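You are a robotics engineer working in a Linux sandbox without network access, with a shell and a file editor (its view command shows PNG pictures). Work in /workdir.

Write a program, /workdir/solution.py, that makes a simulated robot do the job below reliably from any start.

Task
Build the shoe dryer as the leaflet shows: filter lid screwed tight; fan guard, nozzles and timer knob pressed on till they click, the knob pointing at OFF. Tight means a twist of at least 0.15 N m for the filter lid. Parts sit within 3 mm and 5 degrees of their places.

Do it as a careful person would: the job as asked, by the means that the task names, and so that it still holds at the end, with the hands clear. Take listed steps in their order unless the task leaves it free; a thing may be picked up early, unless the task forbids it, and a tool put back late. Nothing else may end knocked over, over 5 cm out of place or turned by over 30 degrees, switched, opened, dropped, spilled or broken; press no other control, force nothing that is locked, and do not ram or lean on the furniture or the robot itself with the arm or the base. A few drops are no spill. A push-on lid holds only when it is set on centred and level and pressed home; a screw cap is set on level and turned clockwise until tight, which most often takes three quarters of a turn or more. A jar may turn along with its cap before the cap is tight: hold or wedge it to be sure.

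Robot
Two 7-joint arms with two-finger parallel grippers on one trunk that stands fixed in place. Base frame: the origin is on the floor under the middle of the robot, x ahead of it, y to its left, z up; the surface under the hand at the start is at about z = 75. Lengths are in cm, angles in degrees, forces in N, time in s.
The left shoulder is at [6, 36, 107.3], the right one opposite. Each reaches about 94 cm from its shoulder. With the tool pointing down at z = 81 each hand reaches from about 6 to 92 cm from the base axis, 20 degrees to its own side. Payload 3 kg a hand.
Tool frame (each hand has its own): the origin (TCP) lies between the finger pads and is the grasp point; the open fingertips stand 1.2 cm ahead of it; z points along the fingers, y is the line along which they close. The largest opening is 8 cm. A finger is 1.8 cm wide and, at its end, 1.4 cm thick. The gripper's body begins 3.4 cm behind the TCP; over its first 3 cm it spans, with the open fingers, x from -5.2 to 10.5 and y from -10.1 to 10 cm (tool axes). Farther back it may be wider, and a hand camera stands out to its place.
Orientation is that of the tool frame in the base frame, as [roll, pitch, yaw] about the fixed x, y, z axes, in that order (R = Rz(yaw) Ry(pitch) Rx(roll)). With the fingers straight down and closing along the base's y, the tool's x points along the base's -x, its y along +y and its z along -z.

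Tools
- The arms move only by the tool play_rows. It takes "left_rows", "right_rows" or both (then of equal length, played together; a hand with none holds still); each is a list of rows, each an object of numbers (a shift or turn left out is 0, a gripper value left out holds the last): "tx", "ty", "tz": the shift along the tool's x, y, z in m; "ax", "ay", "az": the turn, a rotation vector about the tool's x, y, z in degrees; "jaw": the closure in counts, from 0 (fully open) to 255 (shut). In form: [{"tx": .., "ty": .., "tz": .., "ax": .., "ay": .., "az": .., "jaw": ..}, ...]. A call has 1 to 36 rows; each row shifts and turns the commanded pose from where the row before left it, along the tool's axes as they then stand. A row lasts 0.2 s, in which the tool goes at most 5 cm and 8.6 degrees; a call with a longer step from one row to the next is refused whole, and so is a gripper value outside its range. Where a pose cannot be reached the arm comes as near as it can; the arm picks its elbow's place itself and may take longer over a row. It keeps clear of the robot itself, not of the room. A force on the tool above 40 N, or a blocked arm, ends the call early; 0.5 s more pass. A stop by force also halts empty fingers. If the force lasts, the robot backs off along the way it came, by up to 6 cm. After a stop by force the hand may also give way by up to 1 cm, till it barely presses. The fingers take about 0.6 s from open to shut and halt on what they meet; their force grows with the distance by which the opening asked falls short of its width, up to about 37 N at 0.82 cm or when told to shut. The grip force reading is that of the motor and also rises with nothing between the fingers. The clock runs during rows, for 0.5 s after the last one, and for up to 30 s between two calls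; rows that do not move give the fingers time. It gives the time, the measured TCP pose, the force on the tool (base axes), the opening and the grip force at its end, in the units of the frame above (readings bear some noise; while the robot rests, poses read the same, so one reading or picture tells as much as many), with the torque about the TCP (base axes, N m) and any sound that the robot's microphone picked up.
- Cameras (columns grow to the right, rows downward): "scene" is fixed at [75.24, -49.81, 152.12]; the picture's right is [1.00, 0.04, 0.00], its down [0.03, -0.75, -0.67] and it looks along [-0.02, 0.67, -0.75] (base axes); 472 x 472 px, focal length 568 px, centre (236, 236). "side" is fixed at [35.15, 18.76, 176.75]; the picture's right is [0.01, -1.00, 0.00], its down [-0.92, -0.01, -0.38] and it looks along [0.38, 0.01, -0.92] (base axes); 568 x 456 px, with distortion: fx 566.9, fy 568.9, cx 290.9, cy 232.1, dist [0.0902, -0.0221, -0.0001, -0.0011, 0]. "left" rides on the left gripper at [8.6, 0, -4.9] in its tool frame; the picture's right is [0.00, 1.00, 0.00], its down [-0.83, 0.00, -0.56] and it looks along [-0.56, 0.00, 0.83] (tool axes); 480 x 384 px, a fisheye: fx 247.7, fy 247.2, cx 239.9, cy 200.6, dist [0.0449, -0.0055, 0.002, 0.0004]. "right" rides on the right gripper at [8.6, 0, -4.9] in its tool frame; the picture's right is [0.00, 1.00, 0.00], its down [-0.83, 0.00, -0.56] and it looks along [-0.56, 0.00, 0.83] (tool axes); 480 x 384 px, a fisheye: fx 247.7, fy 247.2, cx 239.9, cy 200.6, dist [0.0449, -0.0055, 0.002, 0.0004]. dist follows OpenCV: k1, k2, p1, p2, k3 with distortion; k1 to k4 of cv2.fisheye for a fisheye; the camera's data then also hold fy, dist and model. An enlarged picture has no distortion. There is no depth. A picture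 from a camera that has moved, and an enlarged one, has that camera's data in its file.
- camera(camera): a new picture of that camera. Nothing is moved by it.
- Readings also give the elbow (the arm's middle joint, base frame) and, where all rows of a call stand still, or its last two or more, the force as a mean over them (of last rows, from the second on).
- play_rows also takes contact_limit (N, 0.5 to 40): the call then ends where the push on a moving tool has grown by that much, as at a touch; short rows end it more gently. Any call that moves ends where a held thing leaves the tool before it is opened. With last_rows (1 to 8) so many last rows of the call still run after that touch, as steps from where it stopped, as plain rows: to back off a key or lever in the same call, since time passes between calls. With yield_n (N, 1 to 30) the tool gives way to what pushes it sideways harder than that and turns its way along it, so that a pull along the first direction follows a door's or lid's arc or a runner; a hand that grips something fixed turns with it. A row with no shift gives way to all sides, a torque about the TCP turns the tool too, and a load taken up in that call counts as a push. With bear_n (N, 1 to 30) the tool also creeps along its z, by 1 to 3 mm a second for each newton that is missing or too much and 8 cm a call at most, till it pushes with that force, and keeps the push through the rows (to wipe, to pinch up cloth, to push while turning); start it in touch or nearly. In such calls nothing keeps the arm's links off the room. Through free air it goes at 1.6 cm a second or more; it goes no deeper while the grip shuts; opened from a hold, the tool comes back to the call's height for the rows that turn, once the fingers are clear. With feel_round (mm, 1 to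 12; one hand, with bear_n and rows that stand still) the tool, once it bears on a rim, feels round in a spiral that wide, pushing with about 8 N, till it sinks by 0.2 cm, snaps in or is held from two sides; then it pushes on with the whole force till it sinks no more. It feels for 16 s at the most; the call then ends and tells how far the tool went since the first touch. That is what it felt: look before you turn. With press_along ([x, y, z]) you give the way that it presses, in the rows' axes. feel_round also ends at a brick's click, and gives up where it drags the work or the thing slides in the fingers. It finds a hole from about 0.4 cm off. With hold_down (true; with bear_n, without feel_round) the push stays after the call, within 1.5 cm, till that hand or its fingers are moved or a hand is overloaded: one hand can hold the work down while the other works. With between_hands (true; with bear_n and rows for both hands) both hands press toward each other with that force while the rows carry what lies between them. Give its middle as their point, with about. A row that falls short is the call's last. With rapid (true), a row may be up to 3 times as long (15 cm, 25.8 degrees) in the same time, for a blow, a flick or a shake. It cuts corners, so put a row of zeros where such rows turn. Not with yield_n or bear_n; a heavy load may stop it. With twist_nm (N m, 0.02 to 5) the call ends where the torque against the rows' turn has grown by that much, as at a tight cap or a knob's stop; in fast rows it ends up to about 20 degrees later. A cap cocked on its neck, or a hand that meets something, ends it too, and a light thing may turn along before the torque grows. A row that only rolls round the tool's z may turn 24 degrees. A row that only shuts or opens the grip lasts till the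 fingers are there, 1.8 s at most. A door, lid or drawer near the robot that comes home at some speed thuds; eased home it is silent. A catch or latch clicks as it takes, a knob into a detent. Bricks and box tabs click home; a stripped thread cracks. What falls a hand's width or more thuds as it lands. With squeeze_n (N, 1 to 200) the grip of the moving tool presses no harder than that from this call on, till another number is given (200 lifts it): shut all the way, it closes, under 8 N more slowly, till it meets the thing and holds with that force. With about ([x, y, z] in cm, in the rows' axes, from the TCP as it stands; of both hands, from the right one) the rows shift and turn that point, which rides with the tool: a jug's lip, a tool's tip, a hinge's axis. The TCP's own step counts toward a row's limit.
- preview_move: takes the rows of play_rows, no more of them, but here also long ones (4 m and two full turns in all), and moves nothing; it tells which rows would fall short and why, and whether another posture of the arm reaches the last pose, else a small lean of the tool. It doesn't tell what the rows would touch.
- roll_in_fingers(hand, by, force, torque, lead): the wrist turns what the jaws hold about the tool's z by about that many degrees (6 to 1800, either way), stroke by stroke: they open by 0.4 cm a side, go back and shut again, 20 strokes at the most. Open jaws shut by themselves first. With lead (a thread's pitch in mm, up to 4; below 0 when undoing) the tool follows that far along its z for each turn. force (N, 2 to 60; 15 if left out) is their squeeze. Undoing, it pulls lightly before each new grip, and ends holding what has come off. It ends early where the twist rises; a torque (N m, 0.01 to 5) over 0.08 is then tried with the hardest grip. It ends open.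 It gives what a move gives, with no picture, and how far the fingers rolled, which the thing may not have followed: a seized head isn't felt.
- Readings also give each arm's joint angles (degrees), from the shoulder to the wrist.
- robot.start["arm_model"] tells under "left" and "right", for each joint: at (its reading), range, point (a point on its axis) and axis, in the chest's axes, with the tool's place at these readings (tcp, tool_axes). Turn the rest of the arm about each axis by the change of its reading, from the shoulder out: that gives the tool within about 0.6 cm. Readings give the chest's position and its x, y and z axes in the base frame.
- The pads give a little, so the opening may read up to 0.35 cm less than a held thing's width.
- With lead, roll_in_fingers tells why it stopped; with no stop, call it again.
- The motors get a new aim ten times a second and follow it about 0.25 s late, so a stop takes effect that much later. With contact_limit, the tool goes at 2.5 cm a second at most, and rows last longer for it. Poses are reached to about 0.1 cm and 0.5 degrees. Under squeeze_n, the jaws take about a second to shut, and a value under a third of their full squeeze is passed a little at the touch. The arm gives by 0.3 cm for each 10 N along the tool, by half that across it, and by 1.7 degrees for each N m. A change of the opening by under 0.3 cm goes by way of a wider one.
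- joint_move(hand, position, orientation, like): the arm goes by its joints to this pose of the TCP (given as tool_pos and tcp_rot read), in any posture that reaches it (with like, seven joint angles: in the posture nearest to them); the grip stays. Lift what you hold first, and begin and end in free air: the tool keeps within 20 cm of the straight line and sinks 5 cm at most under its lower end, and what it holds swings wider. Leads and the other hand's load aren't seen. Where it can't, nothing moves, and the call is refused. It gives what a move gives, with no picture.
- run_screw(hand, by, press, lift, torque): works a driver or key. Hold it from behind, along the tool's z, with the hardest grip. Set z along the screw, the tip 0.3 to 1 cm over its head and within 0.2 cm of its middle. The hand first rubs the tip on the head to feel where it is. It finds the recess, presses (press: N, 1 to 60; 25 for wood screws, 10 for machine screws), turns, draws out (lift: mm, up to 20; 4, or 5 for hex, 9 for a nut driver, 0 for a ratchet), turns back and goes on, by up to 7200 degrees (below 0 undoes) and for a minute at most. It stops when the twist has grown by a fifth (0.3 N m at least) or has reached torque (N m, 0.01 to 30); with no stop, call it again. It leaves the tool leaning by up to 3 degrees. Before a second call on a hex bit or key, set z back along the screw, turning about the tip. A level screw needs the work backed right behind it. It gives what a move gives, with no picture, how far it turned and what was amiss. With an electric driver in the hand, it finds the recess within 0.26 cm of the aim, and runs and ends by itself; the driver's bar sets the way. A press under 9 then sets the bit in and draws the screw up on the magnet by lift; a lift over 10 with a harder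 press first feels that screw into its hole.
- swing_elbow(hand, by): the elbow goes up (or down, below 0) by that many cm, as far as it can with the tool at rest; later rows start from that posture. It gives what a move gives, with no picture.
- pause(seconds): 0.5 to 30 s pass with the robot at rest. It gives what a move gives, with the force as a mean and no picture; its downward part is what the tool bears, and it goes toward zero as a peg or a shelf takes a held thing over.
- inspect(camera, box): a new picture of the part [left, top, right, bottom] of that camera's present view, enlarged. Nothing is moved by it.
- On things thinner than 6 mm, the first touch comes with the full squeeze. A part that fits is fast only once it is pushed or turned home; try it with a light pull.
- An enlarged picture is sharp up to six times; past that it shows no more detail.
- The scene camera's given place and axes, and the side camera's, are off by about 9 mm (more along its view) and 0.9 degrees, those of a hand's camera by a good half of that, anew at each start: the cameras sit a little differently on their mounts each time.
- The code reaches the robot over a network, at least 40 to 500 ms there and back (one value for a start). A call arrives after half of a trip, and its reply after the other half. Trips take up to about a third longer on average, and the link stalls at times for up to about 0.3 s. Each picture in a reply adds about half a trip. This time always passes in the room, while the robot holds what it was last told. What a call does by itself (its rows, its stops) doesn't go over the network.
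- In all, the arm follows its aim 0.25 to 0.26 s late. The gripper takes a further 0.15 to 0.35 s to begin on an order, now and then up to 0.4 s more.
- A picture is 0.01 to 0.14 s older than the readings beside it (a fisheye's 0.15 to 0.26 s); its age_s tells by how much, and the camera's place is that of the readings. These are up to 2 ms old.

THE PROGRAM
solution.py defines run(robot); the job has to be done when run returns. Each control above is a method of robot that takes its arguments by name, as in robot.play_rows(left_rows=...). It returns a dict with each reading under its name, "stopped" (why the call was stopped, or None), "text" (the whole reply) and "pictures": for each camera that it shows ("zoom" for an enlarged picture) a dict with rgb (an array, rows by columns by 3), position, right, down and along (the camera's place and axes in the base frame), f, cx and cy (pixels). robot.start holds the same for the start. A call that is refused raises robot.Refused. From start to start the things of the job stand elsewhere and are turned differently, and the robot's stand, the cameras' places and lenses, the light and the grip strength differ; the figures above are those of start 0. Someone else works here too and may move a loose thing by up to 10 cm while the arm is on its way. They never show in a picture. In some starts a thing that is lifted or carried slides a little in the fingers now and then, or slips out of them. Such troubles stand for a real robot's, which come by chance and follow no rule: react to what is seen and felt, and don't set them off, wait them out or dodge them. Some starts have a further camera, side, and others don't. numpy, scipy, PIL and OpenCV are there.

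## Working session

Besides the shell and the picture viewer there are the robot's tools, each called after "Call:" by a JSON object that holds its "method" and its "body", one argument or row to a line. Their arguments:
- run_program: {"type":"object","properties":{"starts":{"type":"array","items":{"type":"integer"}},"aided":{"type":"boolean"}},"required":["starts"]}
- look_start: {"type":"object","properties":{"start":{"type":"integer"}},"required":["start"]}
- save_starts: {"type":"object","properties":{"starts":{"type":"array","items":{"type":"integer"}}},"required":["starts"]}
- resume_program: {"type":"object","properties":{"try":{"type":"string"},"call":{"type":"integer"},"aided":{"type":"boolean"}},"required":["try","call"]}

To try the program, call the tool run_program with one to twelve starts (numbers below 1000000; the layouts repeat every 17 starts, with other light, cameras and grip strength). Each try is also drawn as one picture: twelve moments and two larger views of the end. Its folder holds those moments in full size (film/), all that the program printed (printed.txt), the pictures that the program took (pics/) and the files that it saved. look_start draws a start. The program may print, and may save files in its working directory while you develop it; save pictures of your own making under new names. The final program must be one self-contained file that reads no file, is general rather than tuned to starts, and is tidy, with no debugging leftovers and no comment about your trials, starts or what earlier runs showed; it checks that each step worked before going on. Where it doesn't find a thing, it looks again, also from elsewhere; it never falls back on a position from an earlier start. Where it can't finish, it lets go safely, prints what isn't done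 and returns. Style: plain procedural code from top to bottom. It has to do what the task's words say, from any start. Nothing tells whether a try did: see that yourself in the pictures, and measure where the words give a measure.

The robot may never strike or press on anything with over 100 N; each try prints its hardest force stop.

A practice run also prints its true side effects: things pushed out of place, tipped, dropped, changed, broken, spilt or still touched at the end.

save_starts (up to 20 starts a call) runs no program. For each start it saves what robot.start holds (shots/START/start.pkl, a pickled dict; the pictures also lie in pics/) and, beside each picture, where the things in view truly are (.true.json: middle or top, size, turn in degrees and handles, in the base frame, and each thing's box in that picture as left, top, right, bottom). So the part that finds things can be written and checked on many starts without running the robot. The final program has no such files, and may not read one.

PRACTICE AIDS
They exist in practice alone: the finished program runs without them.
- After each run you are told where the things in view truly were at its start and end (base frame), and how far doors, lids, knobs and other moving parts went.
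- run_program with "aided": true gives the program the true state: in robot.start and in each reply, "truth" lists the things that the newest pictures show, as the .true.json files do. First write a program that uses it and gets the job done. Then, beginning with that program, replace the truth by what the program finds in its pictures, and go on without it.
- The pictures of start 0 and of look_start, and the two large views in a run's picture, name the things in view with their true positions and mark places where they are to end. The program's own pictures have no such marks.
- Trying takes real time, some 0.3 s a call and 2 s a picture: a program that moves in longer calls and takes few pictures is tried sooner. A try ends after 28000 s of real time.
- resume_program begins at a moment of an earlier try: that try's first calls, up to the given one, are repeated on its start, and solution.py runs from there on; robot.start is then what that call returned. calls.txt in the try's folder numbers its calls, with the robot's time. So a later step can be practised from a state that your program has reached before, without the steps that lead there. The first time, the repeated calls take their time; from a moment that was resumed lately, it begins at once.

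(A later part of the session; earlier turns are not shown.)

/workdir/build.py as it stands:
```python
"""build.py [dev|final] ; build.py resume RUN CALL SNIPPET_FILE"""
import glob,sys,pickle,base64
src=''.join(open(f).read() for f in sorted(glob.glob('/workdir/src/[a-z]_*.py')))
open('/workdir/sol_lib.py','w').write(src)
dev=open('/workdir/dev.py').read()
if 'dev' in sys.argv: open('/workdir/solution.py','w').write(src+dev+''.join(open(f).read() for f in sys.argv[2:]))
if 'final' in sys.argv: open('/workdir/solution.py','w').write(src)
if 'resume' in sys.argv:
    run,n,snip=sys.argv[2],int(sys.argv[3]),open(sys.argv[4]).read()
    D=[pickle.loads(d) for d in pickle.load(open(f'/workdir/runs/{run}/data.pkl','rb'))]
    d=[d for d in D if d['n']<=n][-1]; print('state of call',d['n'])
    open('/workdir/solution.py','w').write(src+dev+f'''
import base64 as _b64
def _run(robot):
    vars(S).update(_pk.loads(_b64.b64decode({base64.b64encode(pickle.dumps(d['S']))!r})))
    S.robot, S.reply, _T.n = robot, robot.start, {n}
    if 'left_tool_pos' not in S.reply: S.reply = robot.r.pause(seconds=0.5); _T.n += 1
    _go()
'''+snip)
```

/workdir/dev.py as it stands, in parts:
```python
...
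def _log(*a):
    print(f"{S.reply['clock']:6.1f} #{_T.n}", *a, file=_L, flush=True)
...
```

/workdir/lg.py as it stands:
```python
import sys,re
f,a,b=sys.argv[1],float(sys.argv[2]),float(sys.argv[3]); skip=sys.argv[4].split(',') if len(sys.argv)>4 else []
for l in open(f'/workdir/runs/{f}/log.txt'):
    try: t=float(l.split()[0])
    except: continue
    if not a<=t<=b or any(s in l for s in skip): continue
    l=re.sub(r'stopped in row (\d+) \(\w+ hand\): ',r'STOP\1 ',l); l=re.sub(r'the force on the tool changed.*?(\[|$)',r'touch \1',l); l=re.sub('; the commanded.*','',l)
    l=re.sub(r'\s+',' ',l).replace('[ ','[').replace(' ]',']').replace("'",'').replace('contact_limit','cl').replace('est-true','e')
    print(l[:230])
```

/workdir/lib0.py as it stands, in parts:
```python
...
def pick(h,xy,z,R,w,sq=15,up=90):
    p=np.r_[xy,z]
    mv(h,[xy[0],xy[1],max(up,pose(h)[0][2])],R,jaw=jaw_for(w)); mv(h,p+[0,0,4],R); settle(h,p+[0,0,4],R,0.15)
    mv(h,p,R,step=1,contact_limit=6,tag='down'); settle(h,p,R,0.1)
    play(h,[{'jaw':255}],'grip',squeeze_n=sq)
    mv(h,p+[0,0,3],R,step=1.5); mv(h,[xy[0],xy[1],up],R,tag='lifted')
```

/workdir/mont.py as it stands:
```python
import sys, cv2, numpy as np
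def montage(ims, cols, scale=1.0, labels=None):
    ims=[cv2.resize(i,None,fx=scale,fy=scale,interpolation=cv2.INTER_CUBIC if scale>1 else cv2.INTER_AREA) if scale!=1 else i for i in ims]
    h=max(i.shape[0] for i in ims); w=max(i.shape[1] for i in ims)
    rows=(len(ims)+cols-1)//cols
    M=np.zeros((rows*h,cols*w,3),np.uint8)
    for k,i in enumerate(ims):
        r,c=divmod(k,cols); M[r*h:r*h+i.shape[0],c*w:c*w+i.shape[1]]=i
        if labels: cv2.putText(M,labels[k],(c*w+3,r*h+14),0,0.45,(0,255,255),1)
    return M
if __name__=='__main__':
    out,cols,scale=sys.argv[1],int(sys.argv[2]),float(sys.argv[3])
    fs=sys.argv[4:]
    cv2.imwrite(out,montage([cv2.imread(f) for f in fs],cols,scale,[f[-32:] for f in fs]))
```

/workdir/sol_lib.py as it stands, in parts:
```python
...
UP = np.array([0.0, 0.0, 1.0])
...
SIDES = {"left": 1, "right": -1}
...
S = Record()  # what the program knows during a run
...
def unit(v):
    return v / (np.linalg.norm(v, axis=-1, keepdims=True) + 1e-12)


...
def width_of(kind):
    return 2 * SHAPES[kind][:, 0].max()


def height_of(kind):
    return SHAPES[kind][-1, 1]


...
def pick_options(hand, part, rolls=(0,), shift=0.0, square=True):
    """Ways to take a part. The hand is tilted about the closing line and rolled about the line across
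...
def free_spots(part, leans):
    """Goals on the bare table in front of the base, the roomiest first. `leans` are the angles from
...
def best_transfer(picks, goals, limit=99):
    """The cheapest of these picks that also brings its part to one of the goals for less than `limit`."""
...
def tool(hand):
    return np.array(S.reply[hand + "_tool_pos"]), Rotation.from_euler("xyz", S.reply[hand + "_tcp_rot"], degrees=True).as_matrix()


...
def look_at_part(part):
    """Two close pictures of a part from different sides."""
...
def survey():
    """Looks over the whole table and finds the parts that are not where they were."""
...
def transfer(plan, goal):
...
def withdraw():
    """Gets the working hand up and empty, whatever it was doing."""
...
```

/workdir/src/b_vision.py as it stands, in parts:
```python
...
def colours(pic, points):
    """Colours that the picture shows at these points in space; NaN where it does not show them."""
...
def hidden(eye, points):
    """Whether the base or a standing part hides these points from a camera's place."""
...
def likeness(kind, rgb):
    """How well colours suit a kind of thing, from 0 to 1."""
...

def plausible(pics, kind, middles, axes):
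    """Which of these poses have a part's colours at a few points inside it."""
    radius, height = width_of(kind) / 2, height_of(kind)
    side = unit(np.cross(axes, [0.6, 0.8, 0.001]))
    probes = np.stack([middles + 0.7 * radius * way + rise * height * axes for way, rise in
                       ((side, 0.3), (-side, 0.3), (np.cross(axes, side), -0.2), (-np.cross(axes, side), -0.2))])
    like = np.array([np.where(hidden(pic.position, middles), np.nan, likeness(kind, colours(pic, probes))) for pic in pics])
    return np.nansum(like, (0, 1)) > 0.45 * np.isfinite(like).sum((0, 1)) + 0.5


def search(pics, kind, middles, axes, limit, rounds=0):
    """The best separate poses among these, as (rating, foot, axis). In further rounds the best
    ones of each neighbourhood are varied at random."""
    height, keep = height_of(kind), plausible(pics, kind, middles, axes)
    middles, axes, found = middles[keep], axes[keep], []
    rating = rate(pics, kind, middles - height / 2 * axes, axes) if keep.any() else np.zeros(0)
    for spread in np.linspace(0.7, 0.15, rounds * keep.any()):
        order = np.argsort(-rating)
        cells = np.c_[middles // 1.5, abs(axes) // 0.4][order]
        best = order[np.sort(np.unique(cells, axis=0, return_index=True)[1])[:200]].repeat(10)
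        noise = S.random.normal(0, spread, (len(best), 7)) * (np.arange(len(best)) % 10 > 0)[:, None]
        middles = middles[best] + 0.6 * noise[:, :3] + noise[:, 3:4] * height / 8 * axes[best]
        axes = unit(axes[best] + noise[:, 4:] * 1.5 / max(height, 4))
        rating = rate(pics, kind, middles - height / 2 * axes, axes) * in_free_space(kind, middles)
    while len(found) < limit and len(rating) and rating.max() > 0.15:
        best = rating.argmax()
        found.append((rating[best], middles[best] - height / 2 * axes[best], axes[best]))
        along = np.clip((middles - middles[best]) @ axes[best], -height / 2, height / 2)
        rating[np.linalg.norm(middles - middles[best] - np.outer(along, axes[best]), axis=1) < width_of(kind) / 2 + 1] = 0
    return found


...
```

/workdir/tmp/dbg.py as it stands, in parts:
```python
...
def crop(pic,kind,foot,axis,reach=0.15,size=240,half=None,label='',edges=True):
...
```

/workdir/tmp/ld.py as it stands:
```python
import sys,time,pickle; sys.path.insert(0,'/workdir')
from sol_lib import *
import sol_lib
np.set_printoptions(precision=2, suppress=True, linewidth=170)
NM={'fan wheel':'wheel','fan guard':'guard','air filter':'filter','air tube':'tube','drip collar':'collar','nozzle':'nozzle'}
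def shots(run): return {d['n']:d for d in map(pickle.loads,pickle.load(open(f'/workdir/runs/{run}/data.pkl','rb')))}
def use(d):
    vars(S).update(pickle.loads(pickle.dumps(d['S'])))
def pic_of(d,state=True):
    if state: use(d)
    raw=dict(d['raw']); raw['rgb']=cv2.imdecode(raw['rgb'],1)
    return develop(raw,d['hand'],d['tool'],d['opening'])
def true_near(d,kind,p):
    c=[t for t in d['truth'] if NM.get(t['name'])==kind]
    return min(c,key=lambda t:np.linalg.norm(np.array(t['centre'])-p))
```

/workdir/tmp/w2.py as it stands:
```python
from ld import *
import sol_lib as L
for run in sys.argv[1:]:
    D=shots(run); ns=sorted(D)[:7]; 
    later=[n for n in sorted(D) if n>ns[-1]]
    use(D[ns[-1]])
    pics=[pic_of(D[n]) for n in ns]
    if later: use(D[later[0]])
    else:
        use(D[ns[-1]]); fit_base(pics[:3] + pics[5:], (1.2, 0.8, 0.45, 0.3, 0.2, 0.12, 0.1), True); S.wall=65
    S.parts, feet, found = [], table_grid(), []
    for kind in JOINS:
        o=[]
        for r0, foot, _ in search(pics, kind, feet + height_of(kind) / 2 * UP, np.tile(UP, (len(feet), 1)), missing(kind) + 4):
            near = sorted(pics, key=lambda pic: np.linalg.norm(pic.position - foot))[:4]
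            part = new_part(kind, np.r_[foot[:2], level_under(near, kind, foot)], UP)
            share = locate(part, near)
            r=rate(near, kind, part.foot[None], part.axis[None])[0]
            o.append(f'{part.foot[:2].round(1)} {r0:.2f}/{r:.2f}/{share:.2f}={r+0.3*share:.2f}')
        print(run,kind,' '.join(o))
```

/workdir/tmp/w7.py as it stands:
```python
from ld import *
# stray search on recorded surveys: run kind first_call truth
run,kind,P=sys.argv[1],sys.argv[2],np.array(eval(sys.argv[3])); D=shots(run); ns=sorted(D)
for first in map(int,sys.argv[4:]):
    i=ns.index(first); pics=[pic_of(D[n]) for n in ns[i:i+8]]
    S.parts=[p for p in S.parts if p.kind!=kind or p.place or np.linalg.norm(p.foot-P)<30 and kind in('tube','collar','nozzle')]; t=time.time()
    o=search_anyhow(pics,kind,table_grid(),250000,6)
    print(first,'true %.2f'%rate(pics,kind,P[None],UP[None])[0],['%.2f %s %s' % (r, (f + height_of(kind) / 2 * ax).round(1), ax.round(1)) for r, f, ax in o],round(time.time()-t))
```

```bash
cd /workdir; export OMP_NUM_THREADS=1; python3 - <<'EOF'
def sub(f,a,b):
    s=open(f).read(); assert s.count(a)==1,(f,a,s.count(a)); open(f,'w').write(s.replace(a,b))
s=open('src/b_vision.py').read(); a=s.index('def plausible'); b=s.index('def search(')
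open('src/b_vision.py','w').write(s[:a]+'''def plausible(pics, kind, middles, axes):
    """Which of these poses have a part's colours at a few points inside it, and some contrast round it."""
    side = unit(np.cross(axes, [0.6, 0.8, 0.001]))
    spokes = np.stack([side, -side, np.cross(axes, side), -np.cross(axes, side)]) * width_of(kind) / 2
    probes = middles + 0.7 * spokes + np.multiply.outer([0.3, 0.3, -0.2, -0.2], height_of(kind) * axes)
    like, contrast = np.zeros(len(middles)) - 0.5, np.zeros(len(middles))
    for pic in pics:
        shown = ~hidden(pic.position, middles)
        rgb = colours(pic, np.concatenate([probes, middles + 1.1 * spokes])[:, shown])
        like[shown] += np.nansum(likeness(kind, rgb[:4]) - 0.45, 0)
        contrast[shown] += np.nan_to_num(np.ptp(rgb, axis=0).max(-1).clip(0, 0.2) - 0.07)
    return (like > 0) & (contrast >= 0)


'''+s[b:])
EOF
cat > tmp/flip.py <<'EOF'

def _flip(part):
    for leans in (np.arange(90, 60, -8), np.arange(180, 125, -8)):
        picks = [pick for hand in SIDES for pick in pick_options(hand, part)]
        tip = np.degrees(np.arctan2(width_of(part.kind), height_of(part.kind)))
        leans = [l for l in leans if leans[0] == 180 and 180 - l < 0.8 * tip or leans[0] == 90 and 90 - l < 0.8 * (90 - tip)]
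        plan = best_transfer(picks, free_spots(part, leans))
        if plan is None or plan.pick.blocker:
            _log('NO FLIP', part.kind, leans); return
        S.tried = []
        try: transfer(plan, None)
        except Mishap:
            withdraw(); survey()
            c = [p for p in S.parts if p.kind == part.kind and p.foot[0] < 62 and p.level < 75.4]
            if not c: return
            part = c[0]
            if part.axis[2] < -0.9: break
    _log('FLIPPED', part.kind, part.foot, part.axis); look_at_part(part)
_gb = get_bearings
def get_bearings():
    _gb(); S.base_checked = False
    for kind in _KINDS[int(S.base[0] * 10) % 1]:
        _flip(min((p for p in S.parts if p.kind == kind), key=lambda p: p.foot[1]))
    raise _Stop
_KINDS = [('lid', 'filter', 'guard', 'knob', 'collar')]
EOF
python3 build.py dev tmp/flip.py; cd tmp; python3 w7.py 015_start45 lid '[45.0,9.05,75]' 155 206; python3 w2.py 014_start45 | cut -c1-250
```

```text
155 true 0.42 ['0.43 [45.1  8.8 75.9] [ 0.2 -0.1 -1. ]', '0.36 [ 88.  -16.5  78.1] [-0.4 -0.9 -0.2]', '0.36 [89.7 22.5 78.3] [ 1.  -0.2 -0.1]', '0.31 [87.9 23.7 81.6] [0.6 0.1 0.8]', '0.30 [65.9 63.3 75.7] [ 0.1 -0.6 -0.8]', '0.28 [ 60.4 -22.3  78.9] [ 0.1  0.7 -0.7]'] 98
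206 true 0.42 ['0.45 [45.   9.2 76.3] [ 0.   0.1 -1. ]', '0.36 [37.6 57.4 84. ] [-0.7  0.7  0. ]', '0.35 [89.8 23.4 78. ] [-1.  -0.2  0.1]', '0.34 [ 88.  -16.8  77.9] [-0.4 -0.9 -0.1]', '0.32 [89.4 11.5 78.1] [ 1.   0.3 -0. ]', '0.32 [64.9 63.1 75.9] [-0.1  0.6  0.8]'] 91
014_start45 wheel [64.3 48.1] 0.77/0.78/0.68=0.98
014_start45 guard [64.7 57.3] 0.56/0.56/0.57=0.73 [84.4 22.4] 0.38/0.00/0.00=0.00 [73.6 27.2] 0.23/0.00/0.00=0.00 [90.9 63.9] 0.22/0.16/0.10=0.19 [ 86.8 -21. ] 0.21/0.15/0.10=0.18
014_start45 filter [60.8 -4.9] 0.65/0.66/0.86=0.91 [83.6 22.4] 0.44/0.00/0.00=0.00 [73.6 26.8] 0.44/0.00/0.00=0.00 [64.1 57.6] 0.42/0.32/0.37=0.43 [83.9 -2.6] 0.24/0.23/0.25=0.31
014_start45 lid [ 60.8 -14.1] 0.56/0.56/0.78=0.79 [84.4 10. ] 0.29/0.00/0.00=0.00 [72.4 10.8] 0.28/0.00/0.00=0.00 [84.8 34.8] 0.28/0.00/0.00=0.00 [73.2 35.2] 0.28/0.00/0.00=0.00
014_start45 knob [83.3 -3. ] 0.58/0.65/0.67=0.85 [83.6 21.6] 0.49/0.00/0.00=0.00 [72.8 26.4] 0.44/0.00/0.00=0.00 [61.1 -5.7] 0.33/0.38/0.42=0.50 [63.3 57. ] 0.32/0.26/0.29=0.35
014_start45 tube [83.3 -9.6] 0.52/0.55/0.67=0.75 [86.8 51.7] 0.44/0.49/0.66=0.69 [ 83.2 -15.7] 0.41/0.42/0.61=0.60 [87.2 57.9] 0.38/0.42/0.52=0.57 [60.5 -6.7] 0.34/0.42/0.44=0.55 [ 83.8 -10. ] 0.31/0.43/0.40=0.55 [ 85.  -16.2] 0.28/0.34/0.39=0.46 [90
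014_start45 collar [75.8 -5. ] 0.83/0.90/0.62=1.09 [79.2 47.5] 0.80/0.85/0.54=1.01 [79.7 56.8] 0.72/0.77/0.50=0.92 [ 75.8 -14.2] 0.70/0.76/0.58=0.93 [ 97.1 -23.1] 0.17/0.19/0.06=0.21
014_start45 nozzle [71.2 47.8] 0.80/0.83/0.72=1.04 [67.7 -4.9] 0.79/0.81/0.72=1.02 [ 67.7 -14.1] 0.77/0.74/0.73=0.96 [71.6 57.1] 0.74/0.75/0.65=0.95 [71.4 55.2] 0.27/0.27/0.15=0.31 [71.6 50.2] 0.22/0.23/0.11=0.26 [ 67.6 -10.4] 0.22/0.00/0.00=0.00 [71
```

Call:
{"method": "run_program", "body": {
  "starts": [49],
  "aided": true
}}

```text
start 49: the program ran to its end; ended at 38 s after 32 calls; force stops 0; side effects: none; picture: runs/016_start49/film.png
truly, at the start (base frame, cm): dryer base middle [74.3, 22.1, 80.0], turned -79.0 degrees; air tube middle [85.4, 53.2, 83.0], turned -87.0 degrees; drip collar middle [77.7, 57.4, 76.3], turned -87.0 degrees; air tube middle [82.0, -7.1, 83.0], turned -86.0 degrees; drip collar middle [74.2, -3.0, 76.3], turned -86.0 degrees; air tube middle [85.2, 59.4, 83.0], turned -87.0 degrees; drip collar middle [78.2, 48.3, 76.3], turned -87.0 degrees; air tube middle [82.4, -13.2, 83.0], turned -86.0 degrees; drip collar middle [74.8, -12.1, 76.3], turned -86.0 degrees; fan wheel middle [63.3, 47.6, 76.2], turned -87.0 degrees; air filter middle [59.3, -3.9, 77.0], turned -86.0 degrees; nozzle middle [69.8, 57.1, 78.2], turned -87.0 degrees; nozzle middle [66.2, -3.5, 78.2], turned -86.0 degrees; nozzle middle [70.2, 47.9, 78.2], turned -87.0 degrees; nozzle middle [66.8, -12.7, 78.2], turned -86.0 degrees; fan guard middle [62.9, 56.8, 76.9], turned -87.0 degrees
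truly, at the end (base frame, cm): dryer base middle [74.3, 22.1, 80.0], turned -79.0 degrees; air tube middle [85.4, 53.2, 83.0], turned -87.0 degrees; drip collar middle [77.7, 57.4, 76.3], turned -87.0 degrees; air tube middle [82.0, -7.1, 83.0], turned -86.0 degrees; drip collar middle [74.2, -3.0, 76.3], turned -86.0 degrees; air tube middle [85.2, 59.4, 83.0], turned -87.0 degrees; drip collar middle [78.2, 48.3, 76.3], turned -87.0 degrees; air tube middle [82.4, -13.2, 83.0], turned -86.0 degrees; drip collar middle [74.8, -12.1, 76.3], turned -86.0 degrees; fan wheel middle [63.3, 47.6, 76.2], turned -87.0 degrees; air filter middle [59.3, -3.9, 77.0], turned -86.0 degrees; nozzle middle [69.8, 57.1, 78.2], turned -87.0 degrees; nozzle middle [66.2, -3.5, 78.2], turned -86.0 degrees; nozzle middle [70.2, 47.9, 78.2], turned -87.0 degrees; nozzle middle [66.8, -12.7, 78.2], turned -86.0 degrees; fan guard middle [62.9, 56.8, 76.9], turned -87.0 degrees
Traceback (most recent call last):
  File "solution.py", line 1547, in run
    try: _run(_Robot(robot))
         ~~~~^^^^^^^^^^^^^^^
  File "solution.py", line 1465, in run
    persist(get_bearings)
    ~~~~~~~^^^^^^^^^^^^^^
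  File "solution.py", line 1444, in persist
    return action()
  File "solution.py", line 1574, in get_bearings
    _flip(min((p for p in S.parts if p.kind == kind), key=lambda p: p.foot[1]))
    ~~~~~^^^^^^^^^^^^^^^^^^^^^^^^^^^^^^^^^^^^^^^^^^^^^^^^^^^^^^^^^^^^^^^^^^^^^^
  File "solution.py", line 1555, in _flip
    picks = [pick for hand in SIDES for pick in pick_options(hand, part)]
                                                ~~~~~~~~~~~~^^^^^^^^^^^^
  File "solution.py", line 675, in pick_options
    for tried in S.tried:
                 ^^^^^^^
AttributeError: 'types.SimpleNamespace' object has no attribute 'tried'
```

```bash
cd /workdir; export OMP_NUM_THREADS=1; sed -i 's/_gb(); S.base_checked = False/_gb(); S.base_checked = False; S.tried = []/' tmp/flip.py; python3 build.py dev tmp/flip.py; cd tmp; (python3 -m cProfile -s tottime w7.py 015_start45 lid '[45.0,9.05,75]' 155 | head -24 > prof.txt) > /dev/null 2>&1 &
```

```text
(no output)
```

Call:
{"method": "run_program", "body": {
  "starts": [32],
  "aided": true
}}

```text
start 32: the program ran to its end; ended at 495 s after 272 calls; force stops 0; side effects: none; picture: runs/017_start32/film.png
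truly, at the start (base frame, cm): dryer base middle [74.3, 22.1, 80.0], turned -79.0 degrees; air tube middle [85.5, 53.2, 83.0], turned -87.0 degrees; drip collar middle [77.8, 57.4, 76.3], turned -87.0 degrees; air tube middle [81.9, -7.1, 83.0], turned -86.0 degrees; drip collar middle [74.2, -3.0, 76.3], turned -86.0 degrees; air tube middle [85.2, 59.4, 83.0], turned -87.0 degrees; drip collar middle [78.2, 48.2, 76.3], turned -87.0 degrees; air tube middle [82.4, -13.3, 83.0], turned -86.0 degrees; drip collar middle [74.8, -12.1, 76.3], turned -86.0 degrees; fan wheel middle [63.3, 47.6, 76.2], turned -87.0 degrees; air filter middle [59.3, -3.9, 77.0], turned -86.0 degrees; nozzle middle [69.8, 57.1, 78.2], turned -87.0 degrees; nozzle middle [66.2, -3.5, 78.2], turned -86.0 degrees; nozzle middle [70.2, 47.9, 78.2], turned -87.0 degrees; nozzle middle [66.8, -12.7, 78.2], turned -86.0 degrees; fan guard middle [62.9, 56.8, 76.9], turned -87.0 degrees
truly, at the end (base frame, cm):
```

```bash
cd /workdir; cat tmp/prof.txt | cut -c1-150; python3 lg.py 017_start32 38 600 'steered,travelled,  play,swin,arrow' | cut -c1-190
```

```text
155 true 0.42 ['0.43 [45.1  8.8 75.9] [ 0.2 -0.1 -1. ]', '0.36 [ 88.  -16.5  78.1] [-0.4 -0.9 -0.2]', '0.36 [89.7 22.5 78.3] [ 1.  -0.2 -0.1]', '0.31 
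         1666856 function calls (1652092 primitive calls) in 105.487 seconds

   Ordered by: internal time

   ncalls  tottime  percall  cumtime  percall filename:lineno(function)
    52438   39.143    0.001   39.143    0.001 {method 'reduce' of 'numpy.ufunc' objects}
      480   13.711    0.029   56.188    0.117 sol_lib.py:208(hidden)
      944   10.609    0.011   20.605    0.022 sol_lib.py:245(outline)
    33088    9.430    0.000   39.627    0.001 sol_lib.py:73(dot)
     2848    6.455    0.002    7.305    0.003 sol_lib.py:142(project)
     2835    3.390    0.001    4.516    0.002 numeric.py:1556(cross)
     2848    2.958    0.001   16.314    0.006 sol_lib.py:198(colours)
     2848    2.914    0.001    2.914    0.001 {remap}
      472    1.651    0.003   17.369    0.037 sol_lib.py:273(rim_line)
    23785    1.353    0.000    1.353    0.000 _methods.py:98(_clip)
    11877    1.194    0.000    1.194    0.000 {method 'astype' of 'numpy.ndarray' objects}
     60/7    1.174    0.020   96.789   13.827 sol_lib.py:342(rate)
     1896    1.115    0.001    3.085    0.002 sol_lib.py:224(likeness)
     9865    1.090    0.000    1.249    0.000 _index_tricks_impl.py:344(__getitem__)
     6195    1.035    0.000    5.728    0.001 _linalg.py:2623(norm)
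     1911    0.887    0.000    3.601    0.002 sol_lib.py:69(unit)
      552    0.828    0.001    3.383    0.006 sol_lib.py:161(distance_to_box)
     2896    0.619    0.000    0.619    0.000 sol_lib.py:137(lens)
 44.9 #33 base [74.22 22.12 11.14] share 0.97 
 44.9 #33 FOUND base [74.22 22.12 11.14] leaflet [91.94 18.06 2.] wall 65.2 [co 74.2 -2.9 75.5, no 70.2 48.0 75.5, wh 63.3 47.6 75.5, co 78.2 48.4 75.5, no 66.1 -3.5 75.5, no 69.8 57.2 75.5,
 44.9 #33 PLAN lid left at [59.87 -13.17 76.25] spin -150 tilt 24 roll 0 open 6.0 cost 1.6 to None [45. 12. 75.] [np.int64(90), np.int64(82)] 
 90.3 #43 fit lid [59.63 -13.3 75.5] moved [-0.24 -0.13 -0.] turned 0.0 share 0.63 
 90.3 #43 fit lid [59.63 -13.3 75.5] moved [-0.84 -0.13 0.] turned 0.0 share 0.63 
 90.3 #43 fit lid [59.63 -13.29 75.5] moved [0.36 -0.13 -0.] turned 0.0 share 0.63 
 90.3 #43 fit lid [59.63 -13.29 75.5] moved [-0.24 -0.73 0.] turned 0.0 share 0.63 
 90.3 #43 fit lid [59.63 -13.3 75.5] moved [-0.24 0.47 -0.] turned 0.0 share 0.63 
 109.4 #54 hold lid changed [-0.4 0. 0.25] turned 0.0 share 0.46 
 109.4 #54 place [45.49 11.14 78.23] spin -60 tilt -58 axis [0.5 -0.86 0.14] cost 0.3 goal [45. 12. 75.] 
 114.8 #57 let go [44.66 12.64 76.55] clicked False 
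 118.8 #61 fit lid [44.81 12.45 77.37] moved [-0.03 0.11 -0.] turned 0.5 share 0.15 
 118.8 #61 fit lid [45.4 12.61 77.37] moved [-0.04 0.27 -0.] turned 1.9 share 0.18 
 118.8 #61 fit lid [44.06 12.57 77.37] moved [-0.18 0.24 -0.] turned 0.4 share 0.25 
 118.8 #61 fit lid [44.83 13.02 77.37] moved [-0. 0.08 -0.] turned 2.0 share 0.35 
 118.8 #61 fit lid [44.86 11.14 77.37] moved [0.02 -0.6 -0.] turned 6.2 share 0.18 
 118.8 #61 MISHAP the lid is not where it should be 
 180.7 #101 search lid [0.43 [46.5 9.7 76.] [0.1 -0. -1.], 0.32 [69.1 38.6 77.9] [0.1 0.8 -0.6], 0.31 [85.6 -14.7 80.] [-0. -0.9 0.3], 0.31 [37.5 58.4 77.9] [0.7 -0.5 -0.6]] 
 223.2 #110 search lid [0.48 [46.5 9.6 76.2] [-0. -0. -1.], 0.34 [44. 7.9 82.] [0.6 0.7 -0.5]] 
 223.2 #110 STUDY lid [46.48 9.66 75.95] best [46.51 9.64 75.98] [-0.02 0.05 -1.] share 0.72 96 TAKEN 
 223.2 #110 FOUND base [74.22 22.12 11.14] leaflet [91.94 18.06 2.] wall 65.2 [co 74.2 -2.9 75.5, no 70.2 48.0 75.5, wh 63.3 47.6 75.5, co 78.2 48.4 75.5, no 66.1 -3.5 75.5, no 69.8 57.2 75.
 223.2 #110 FLIPPED lid [46.51 9.64 76.73] [-0. -0. -1.] 
 244.1 #118 PLAN filter left at [59.28 -3.85 77.] spin 18 tilt 12 roll 0 open 5.6 cost 0.3 to None [48. 27. 75.] [np.int64(90), np.int64(82), np.int64(74), np.int64(66)] 
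 260.7 #127 fit filter [59.26 -3.92 75.5] moved [-0.02 -0.07 -0.] turned 0.0 share 0.97 e [-0.04 -0.02 -0.] tilt est 0.0 true 0 
 260.7 #127 fit filter [59.26 -3.92 75.5] moved [-0.62 -0.07 -0.] turned 0.0 share 0.97 e [-0.04 -0.02 -0.] tilt est 0.0 true 0 
 260.7 #127 fit filter [59.25 -3.92 75.5] moved [0.58 -0.07 0.] turned 0.0 share 0.97 e [-0.05 -0.02 -0.] tilt est 0.0 true 0 
 260.7 #127 fit filter [59.26 -3.92 75.5] moved [-0.02 -0.67 -0.] turned 0.0 share 0.97 e [-0.04 -0.02 -0.] tilt est 0.0 true 0 
 260.7 #127 fit filter [59.26 -3.92 75.5] moved [-0.02 0.53 0.] turned 0.0 share 0.97 e [-0.04 -0.02 -0.] tilt est 0.0 true 0 
 278.0 #137 hold filter changed [-0.02 0. 0.01] turned 0.0 share 1.00 e [0. 0.03 -0.07] tilt est 66.0 true 66 
 278.0 #137 place [48.46 26.49 78.02] spin -48 tilt -54 axis [0.61 -0.68 0.41] cost 1.3 goal [48. 27. 75.] 
 283.9 #140 let go [47. 27.99 76.96] clicked False 
 288.1 #144 fit filter [47.25 26.91 77.17] moved [-0.31 -0.46 -0.] turned 0.9 share 1.00 e [0.04 -0.02 0.07] tilt est 90.0 true 90 
 288.1 #144 fit filter [48.11 27.62 77.17] moved [-0.05 0.25 -0.] turned 2.2 share 0.62 e [0.87 0.67 0.07] tilt est 90.0 true 90 
 288.1 #144 fit filter [47.25 26.91 77.17] moved [0.29 -0.46 -0.] turned 0.9 share 1.00 e [0.04 -0.02 0.07] tilt est 90.0 true 90 
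 288.1 #144 fit filter [48.09 27.61 77.17] moved [0.53 -0.37 0.] turned 2.3 share 0.58 e [0.85 0.66 0.07] tilt est 90.0 true 90 
 288.1 #144 fit filter [47.25 26.91 77.17] moved [-0.31 0.13 -0.] turned 0.9 share 1.00 e [0.04 -0.02 0.07] tilt est 90.0 true 90 
 288.1 #144 PLAN filter left at [48.24 25.78 77.17] [0.66 -0.75 0.] spin -49 tilt -8 roll 0 open 5.6 cost 0.4 to None [48. 27. 75.] [np.int64(180), np.int64(172), np.int64(164), np.int64(156
 293.6 #148 fit filter [47.23 26.98 77.17] moved [-0.02 0.07 -0.] turned 0.1 share 0.99 e [0.02 0.05 0.07] tilt est 90.0 true 90 
 293.6 #148 fit filter [47.23 26.98 77.17] moved [-0.62 0.07 -0.] turned 0.1 share 0.99 e [0.02 0.05 0.07] tilt est 90.0 true 90 
 293.6 #148 fit filter [47.23 26.98 77.17] moved [0.58 0.07 -0.] turned 0.0 share 0.99 e [0.02 0.05 0.07] tilt est 90.0 true 90 
 293.6 #148 fit filter [47.23 26.98 77.17] moved [-0.02 -0.53 -0.] turned 0.0 share 0.99 e [0.02 0.05 0.07] tilt est 90.0 true 90 
 293.6 #148 fit filter [47.23 26.98 77.17] moved [-0.02 0.67 -0.] turned 0.1 share 0.99 e [0.02 0.05 0.07] tilt est 90.0 true 90 
 307.4 #156 hold filter changed [-0.07 -0. 0.04] turned 0.0 share 1.00 e [0.04 0.06 0.01] tilt est 139.9 true 140 
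 307.4 #156 place [48.02 26.98 78.23] spin -48 tilt -58 axis [0.43 -0.48 -0.77] cost 2.2 goal [48. 27. 75.] 
 313.0 #159 let go [47.4 27.72 78.67] clicked False 
 317.2 #163 fit filter [49.08 25.86 78.] moved [0.17 -0.18 0.] turned 0.0 share 0.94 
 317.2 #163 fit filter [49.08 25.86 78.] moved [-0.43 -0.17 0.] turned 0.0 share 0.94 
 317.2 #163 fit filter [49.07 25.86 78.] moved [0.76 -0.18 0.] turned 0.0 share 0.94 
 317.2 #163 fit filter [49.08 25.86 78.] moved [0.17 -0.77 0.] turned 0.0 share 0.94 
 317.2 #163 fit filter [49.07 25.86 78.] moved [0.16 0.42 0.] turned 0.0 share 0.94 
 317.2 #163 FLIPPED filter [49.08 25.86 78.] [0. -0. -1.] 
 330.0 #171 PLAN guard left at [62.84 56.81 76.9] spin 66 tilt 12 roll 0 open 7.1 cost 2.6 to None [45. 42. 75.] [np.int64(90), np.int64(82), np.int64(74)] 
 340.9 #177 fit guard [62.82 56.79 75.5] moved [-0.02 -0.03 -0.] turned 0.0 share 0.86 
 340.9 #177 fit guard [62.82 56.79 75.5] moved [-0.62 -0.03 -0.] turned 0.0 share 0.86 
 340.9 #177 fit guard [62.82 56.79 75.5] moved [0.58 -0.03 -0.] turned 0.0 share 0.86 
 340.9 #177 fit guard [62.82 56.79 75.5] moved [-0.02 -0.63 -0.] turned 0.0 share 0.86 
 340.9 #177 fit guard [62.82 56.79 75.5] moved [-0.02 0.57 -0.] turned 0.0 share 0.86 
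 357.8 #186 hold guard changed [0.03 0. -0.02] turned 0.0 share 0.99 
 357.8 #186 place [45.86 41.38 78.55] spin -36 tilt -62 axis [0.78 -0.57 0.28] cost 0.8 goal [45. 42. 75.] 
 363.6 #189 let go [43.83 42.83 77.85] clicked False 
 367.8 #193 fit guard [44.32 42.5 77.9] moved [-0.13 0.13 -0.] turned 0.0 share 0.95 
 367.8 #193 fit guard [44.74 42.21 77.9] moved [-0.31 -0.16 -0.] turned 0.5 share 0.24 
 367.8 #193 fit guard [44.32 42.5 77.9] moved [0.47 0.13 -0.] turned 0.0 share 0.98 
 367.8 #193 fit guard [44.32 42.5 77.9] moved [-0.13 -0.47 -0.] turned 0.0 share 0.95 
 367.8 #193 fit guard [44.32 42.5 77.9] moved [-0.13 0.73 -0.] turned 0.0 share 0.98 
 367.8 #193 PLAN guard left at [45.45 41.68 77.9] [0.81 -0.59 0.] spin -36 tilt -12 roll 0 open 7.1 cost 0.4 to None [45. 42. 75.] [np.int64(180), np.int64(172), np.int64(164), np.int64(156)
 372.3 #196 fit guard [44.31 42.49 77.9] moved [-0. -0.01 -0.] turned 1.2 share 0.94 
 372.3 #196 fit guard [44.32 42.49 77.9] moved [-0.6 -0.01 -0.] turned 1.1 share 0.94 
 372.3 #196 fit guard [44.31 42.49 77.9] moved [0.6 -0.01 -0.] turned 1.2 share 0.94 
 372.3 #196 fit guard [44.31 42.49 77.9] moved [-0. -0.61 -0.] turned 1.2 share 0.94 
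 372.3 #196 fit guard [44.31 42.49 77.9] moved [-0. 0.59 -0.] turned 1.2 share 0.94 
 386.0 #204 hold guard changed [0.01 -0. -0.01] turned 0.0 share 1.00 
 386.0 #204 place [44.85 42.11 78.74] spin -36 tilt -61 axis [0.52 -0.38 -0.77] cost 2.0 goal [45. 42. 75.] 
 392.5 #207 let go [44.08 42.64 79.07] clicked False 
 396.7 #211 fit guard [44.98 41.97 77.8] moved [-0.96 0.67 0.] turned 0.0 share 0.80 
 396.7 #211 fit guard [44.98 41.97 77.8] moved [-1.56 0.67 0.] turned 0.0 share 0.79 
 396.7 #211 fit guard [44.98 41.96 77.8] moved [-0.36 0.67 0.] turned 0.0 share 0.78 
 396.7 #211 fit guard [44.98 41.97 77.8] moved [-0.96 0.07 0.] turned 0.0 share 0.77 
 396.7 #211 fit guard [44.98 41.96 77.8] moved [-0.96 1.27 0.] turned 0.0 share 0.78 
 396.7 #211 FLIPPED guard [44.98 41.97 77.8] [0. -0. -1.] 
 410.5 #220 NO FLIP knob [np.int64(90), np.int64(82), np.int64(74), np.int64(66)] 
 410.5 #220 PLAN collar left at [74.8 -12.12 76.33] spin -24 tilt 24 roll 0 open 6.9 cost 1.1 to None [45. -12. 75.] [np.int64(90), np.int64(82)] 
 420.1 #226 fit collar [74.76 -12.1 75.5] moved [-0.04 0.02 -0.] turned 0.0 share 0.94 
 420.1 #226 fit collar [74.77 -12.1 75.5] moved [-0.64 0.02 -0.] turned 0.0 share 0.94 
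 420.1 #226 fit collar [74.76 -12.1 75.5] moved [0.56 0.02 -0.] turned 0.0 share 0.95 
 420.1 #226 fit collar [74.76 -12.1 75.5] moved [-0.04 -0.58 -0.] turned 0.0 share 0.94 
 420.1 #226 fit collar [74.76 -12.1 75.5] moved [-0.04 0.62 -0.] turned 0.0 share 0.94 
 437.3 #236 hold collar changed [0.01 0. -0.] turned 0.0 share 0.97 
 437.3 #236 place [45.89 -11.81 78.14] spin 12 tilt -58 axis [0.97 0.21 0.14] cost 0.6 goal [45. -12. 75.] 
 442.8 #239 let go [44.24 -12.19 77.76] clicked False 
 446.9 #243 fit collar [44.65 -12.47 77.8] moved [0.03 -0.36 0.] turned 0.2 share 0.98 
 446.9 #243 fit collar [44.65 -12.48 77.8] moved [-0.57 -0.37 0.] turned 0.3 share 0.99 
 446.9 #243 fit collar [44.64 -12.45 77.8] moved [0.62 -0.33 0.] turned 0.2 share 0.97 
 446.9 #243 fit collar [44.64 -12.43 77.8] moved [0.02 -0.92 0.] turned 0.1 share 0.90 
 446.9 #243 fit collar [44.66 -12.52 77.8] moved [0.04 0.19 0.] turned 0.4 share 0.91 
 446.9 #243 PLAN collar left at [45.46 -12.32 77.8] [0.98 0.2 0.] spin 11 tilt 8 roll 0 open 6.9 cost 0.3 to None [45. -12. 75.] [np.int64(180), np.int64(172), np.int64(164), np.int64(156), 
 455.2 #247 fit collar [44.63 -12.53 77.8] moved [-0.02 -0.05 -0.] turned 1.3 share 0.76 
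 455.2 #247 fit collar [44.63 -12.53 77.8] moved [-0.62 -0.05 -0.] turned 1.4 share 0.78 
 455.2 #247 fit collar [44.63 -12.53 77.8] moved [0.58 -0.05 -0.] turned 1.3 share 0.77 
 455.2 #247 fit collar [44.6 -12.39 77.8] moved [-0.04 -0.51 -0.] turned 1.0 share 0.77 
 455.2 #247 fit collar [44.63 -12.53 77.8] moved [-0.02 0.55 -0.] turned 1.4 share 0.77 
 469.1 #255 hold collar changed [-0.14 -0. 0.12] turned 0.0 share 0.98 
 469.1 #255 place [45.26 -11.97 77.57] spin 6 tilt -50 axis [0.53 0.06 -0.85] cost 1.4 goal [45. -12. 75.] 
 474.5 #258 let go [44.59 -12.04 77.77] clicked False 
 478.6 #262 fit collar [44.44 -12.15 76.65] moved [-1.38 -0.23 -0.] turned 0.0 share 0.47 
 478.6 #262 fit collar [46.25 -12.01 76.65] moved [-0.17 -0.09 0.] turned 0.0 share 0.03 
 478.6 #262 fit collar [44.31 -12.13 76.65] moved [-0.92 -0.21 -0.] turned 0.0 share 1.00 
 478.6 #262 fit collar [45.7 -11.45 76.65] moved [-0.13 -0.13 0.] turned 0.0 share 0.07 
 478.6 #262 fit collar [44.31 -12.14 76.65] moved [-1.52 0.38 -0.] turned 0.0 share 0.98 
 478.6 #262 FLIPPED collar [44.31 -12.13 76.65] [0. 0. -1.] 
 494.2 #272 END 
```

View /workdir/runs/017_start32/film.png

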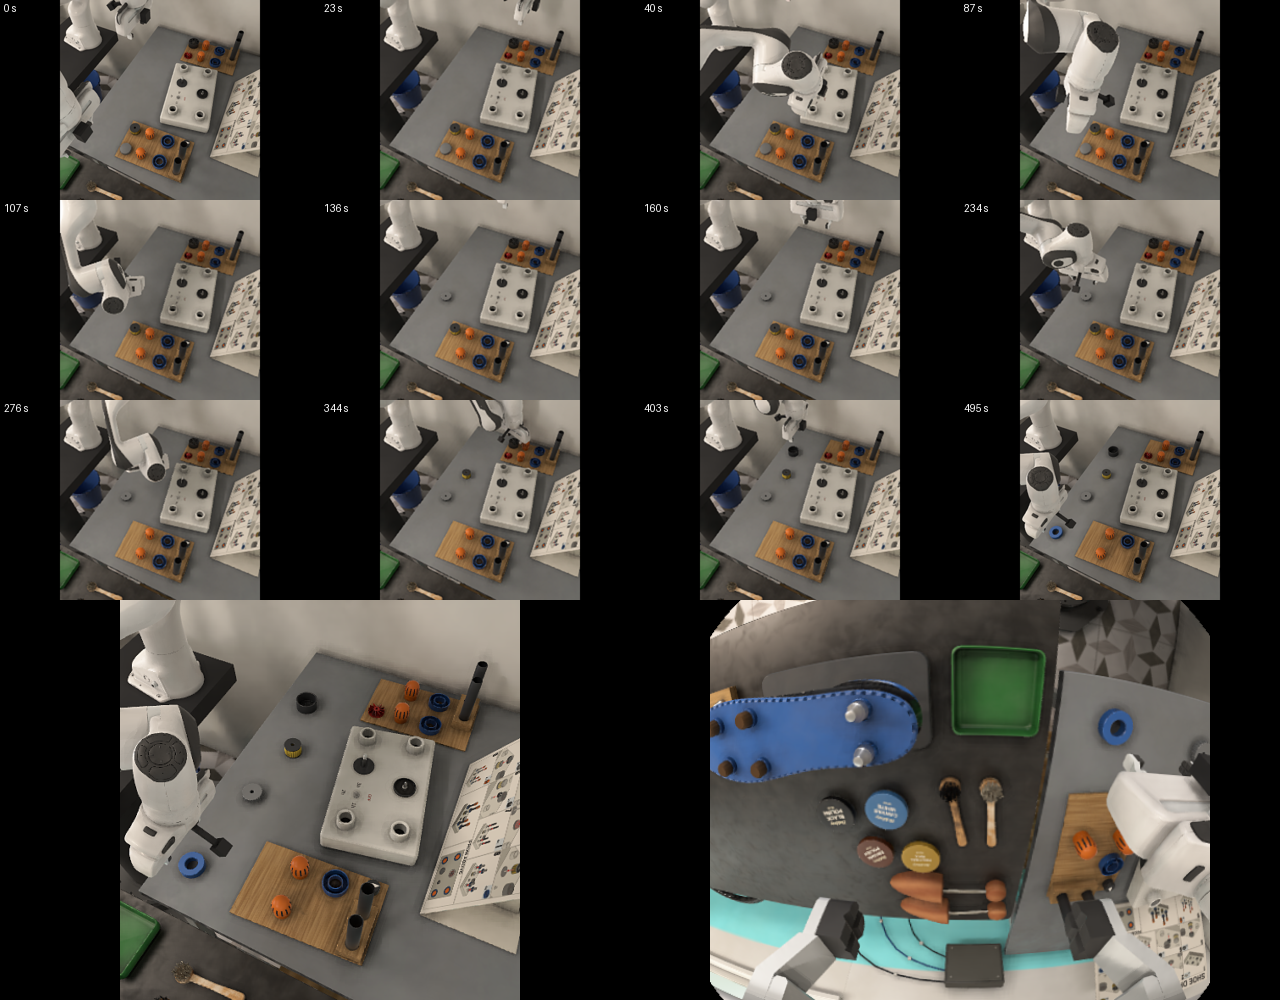

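```bash
cd /workdir/tmp; export OMP_NUM_THREADS=1; cat > w8.py <<'EOF'
from ld import *
from dbg import crop
D=shots('017_start32'); ns=sorted(D); print(ns)
tiles=[]
for kind,foot,ax,nn in [('lid',(46.51,9.64,76.5),-UP,(106,110,114,118)),('filter',(49.08,25.86,78),-UP,(163,167,171)),('filter',(59.26,-3.92,75.5),UP,(127,)),('guard',(44.98,41.97,77.8),-UP,(211,216,220)),('guard',(62.82,56.79,75.5),UP,(177,)),('collar',(44.31,-12.13,76.65),-UP,(262,268,272)),('collar',(74.76,-12.1,75.5),UP,(226,)),('lid',(59.63,-13.3,75.5),UP,(43,)),('lid',(45,12,76.55),UP,(54,61))]:
    for n in nn:
        n=min(ns,key=lambda m:abs(m-n)); pic=pic_of(D[n]); f=np.array(foot,float)
        if n==54: f=pic.tool[0]
        tiles.append(crop(pic,kind,f,ax,label=f'{kind} {n}',size=220,edges=False))
while len(tiles)%5: tiles.append(0*tiles[0])
cv2.imwrite('a.png',np.vstack([np.hstack(tiles[i:i+5]) for i in range(0,len(tiles),5)]))
EOF
python3 w8.py; ls ../start0/pics; ls ../pics | head
```

```text
[6, 10, 13, 17, 25, 29, 33, 43, 54, 61, 67, 72, 76, 80, 85, 93, 97, 101, 106, 110, 114, 118, 127, 137, 144, 148, 156, 163, 167, 171, 177, 186, 193, 196, 204, 211, 216, 220, 226, 236, 243, 247, 255, 262, 267, 272]
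000_left.json
000_left.png
000_right.json
000_right.png
000_scene.json
000_scene.png
000_side.json
000_side.png
```

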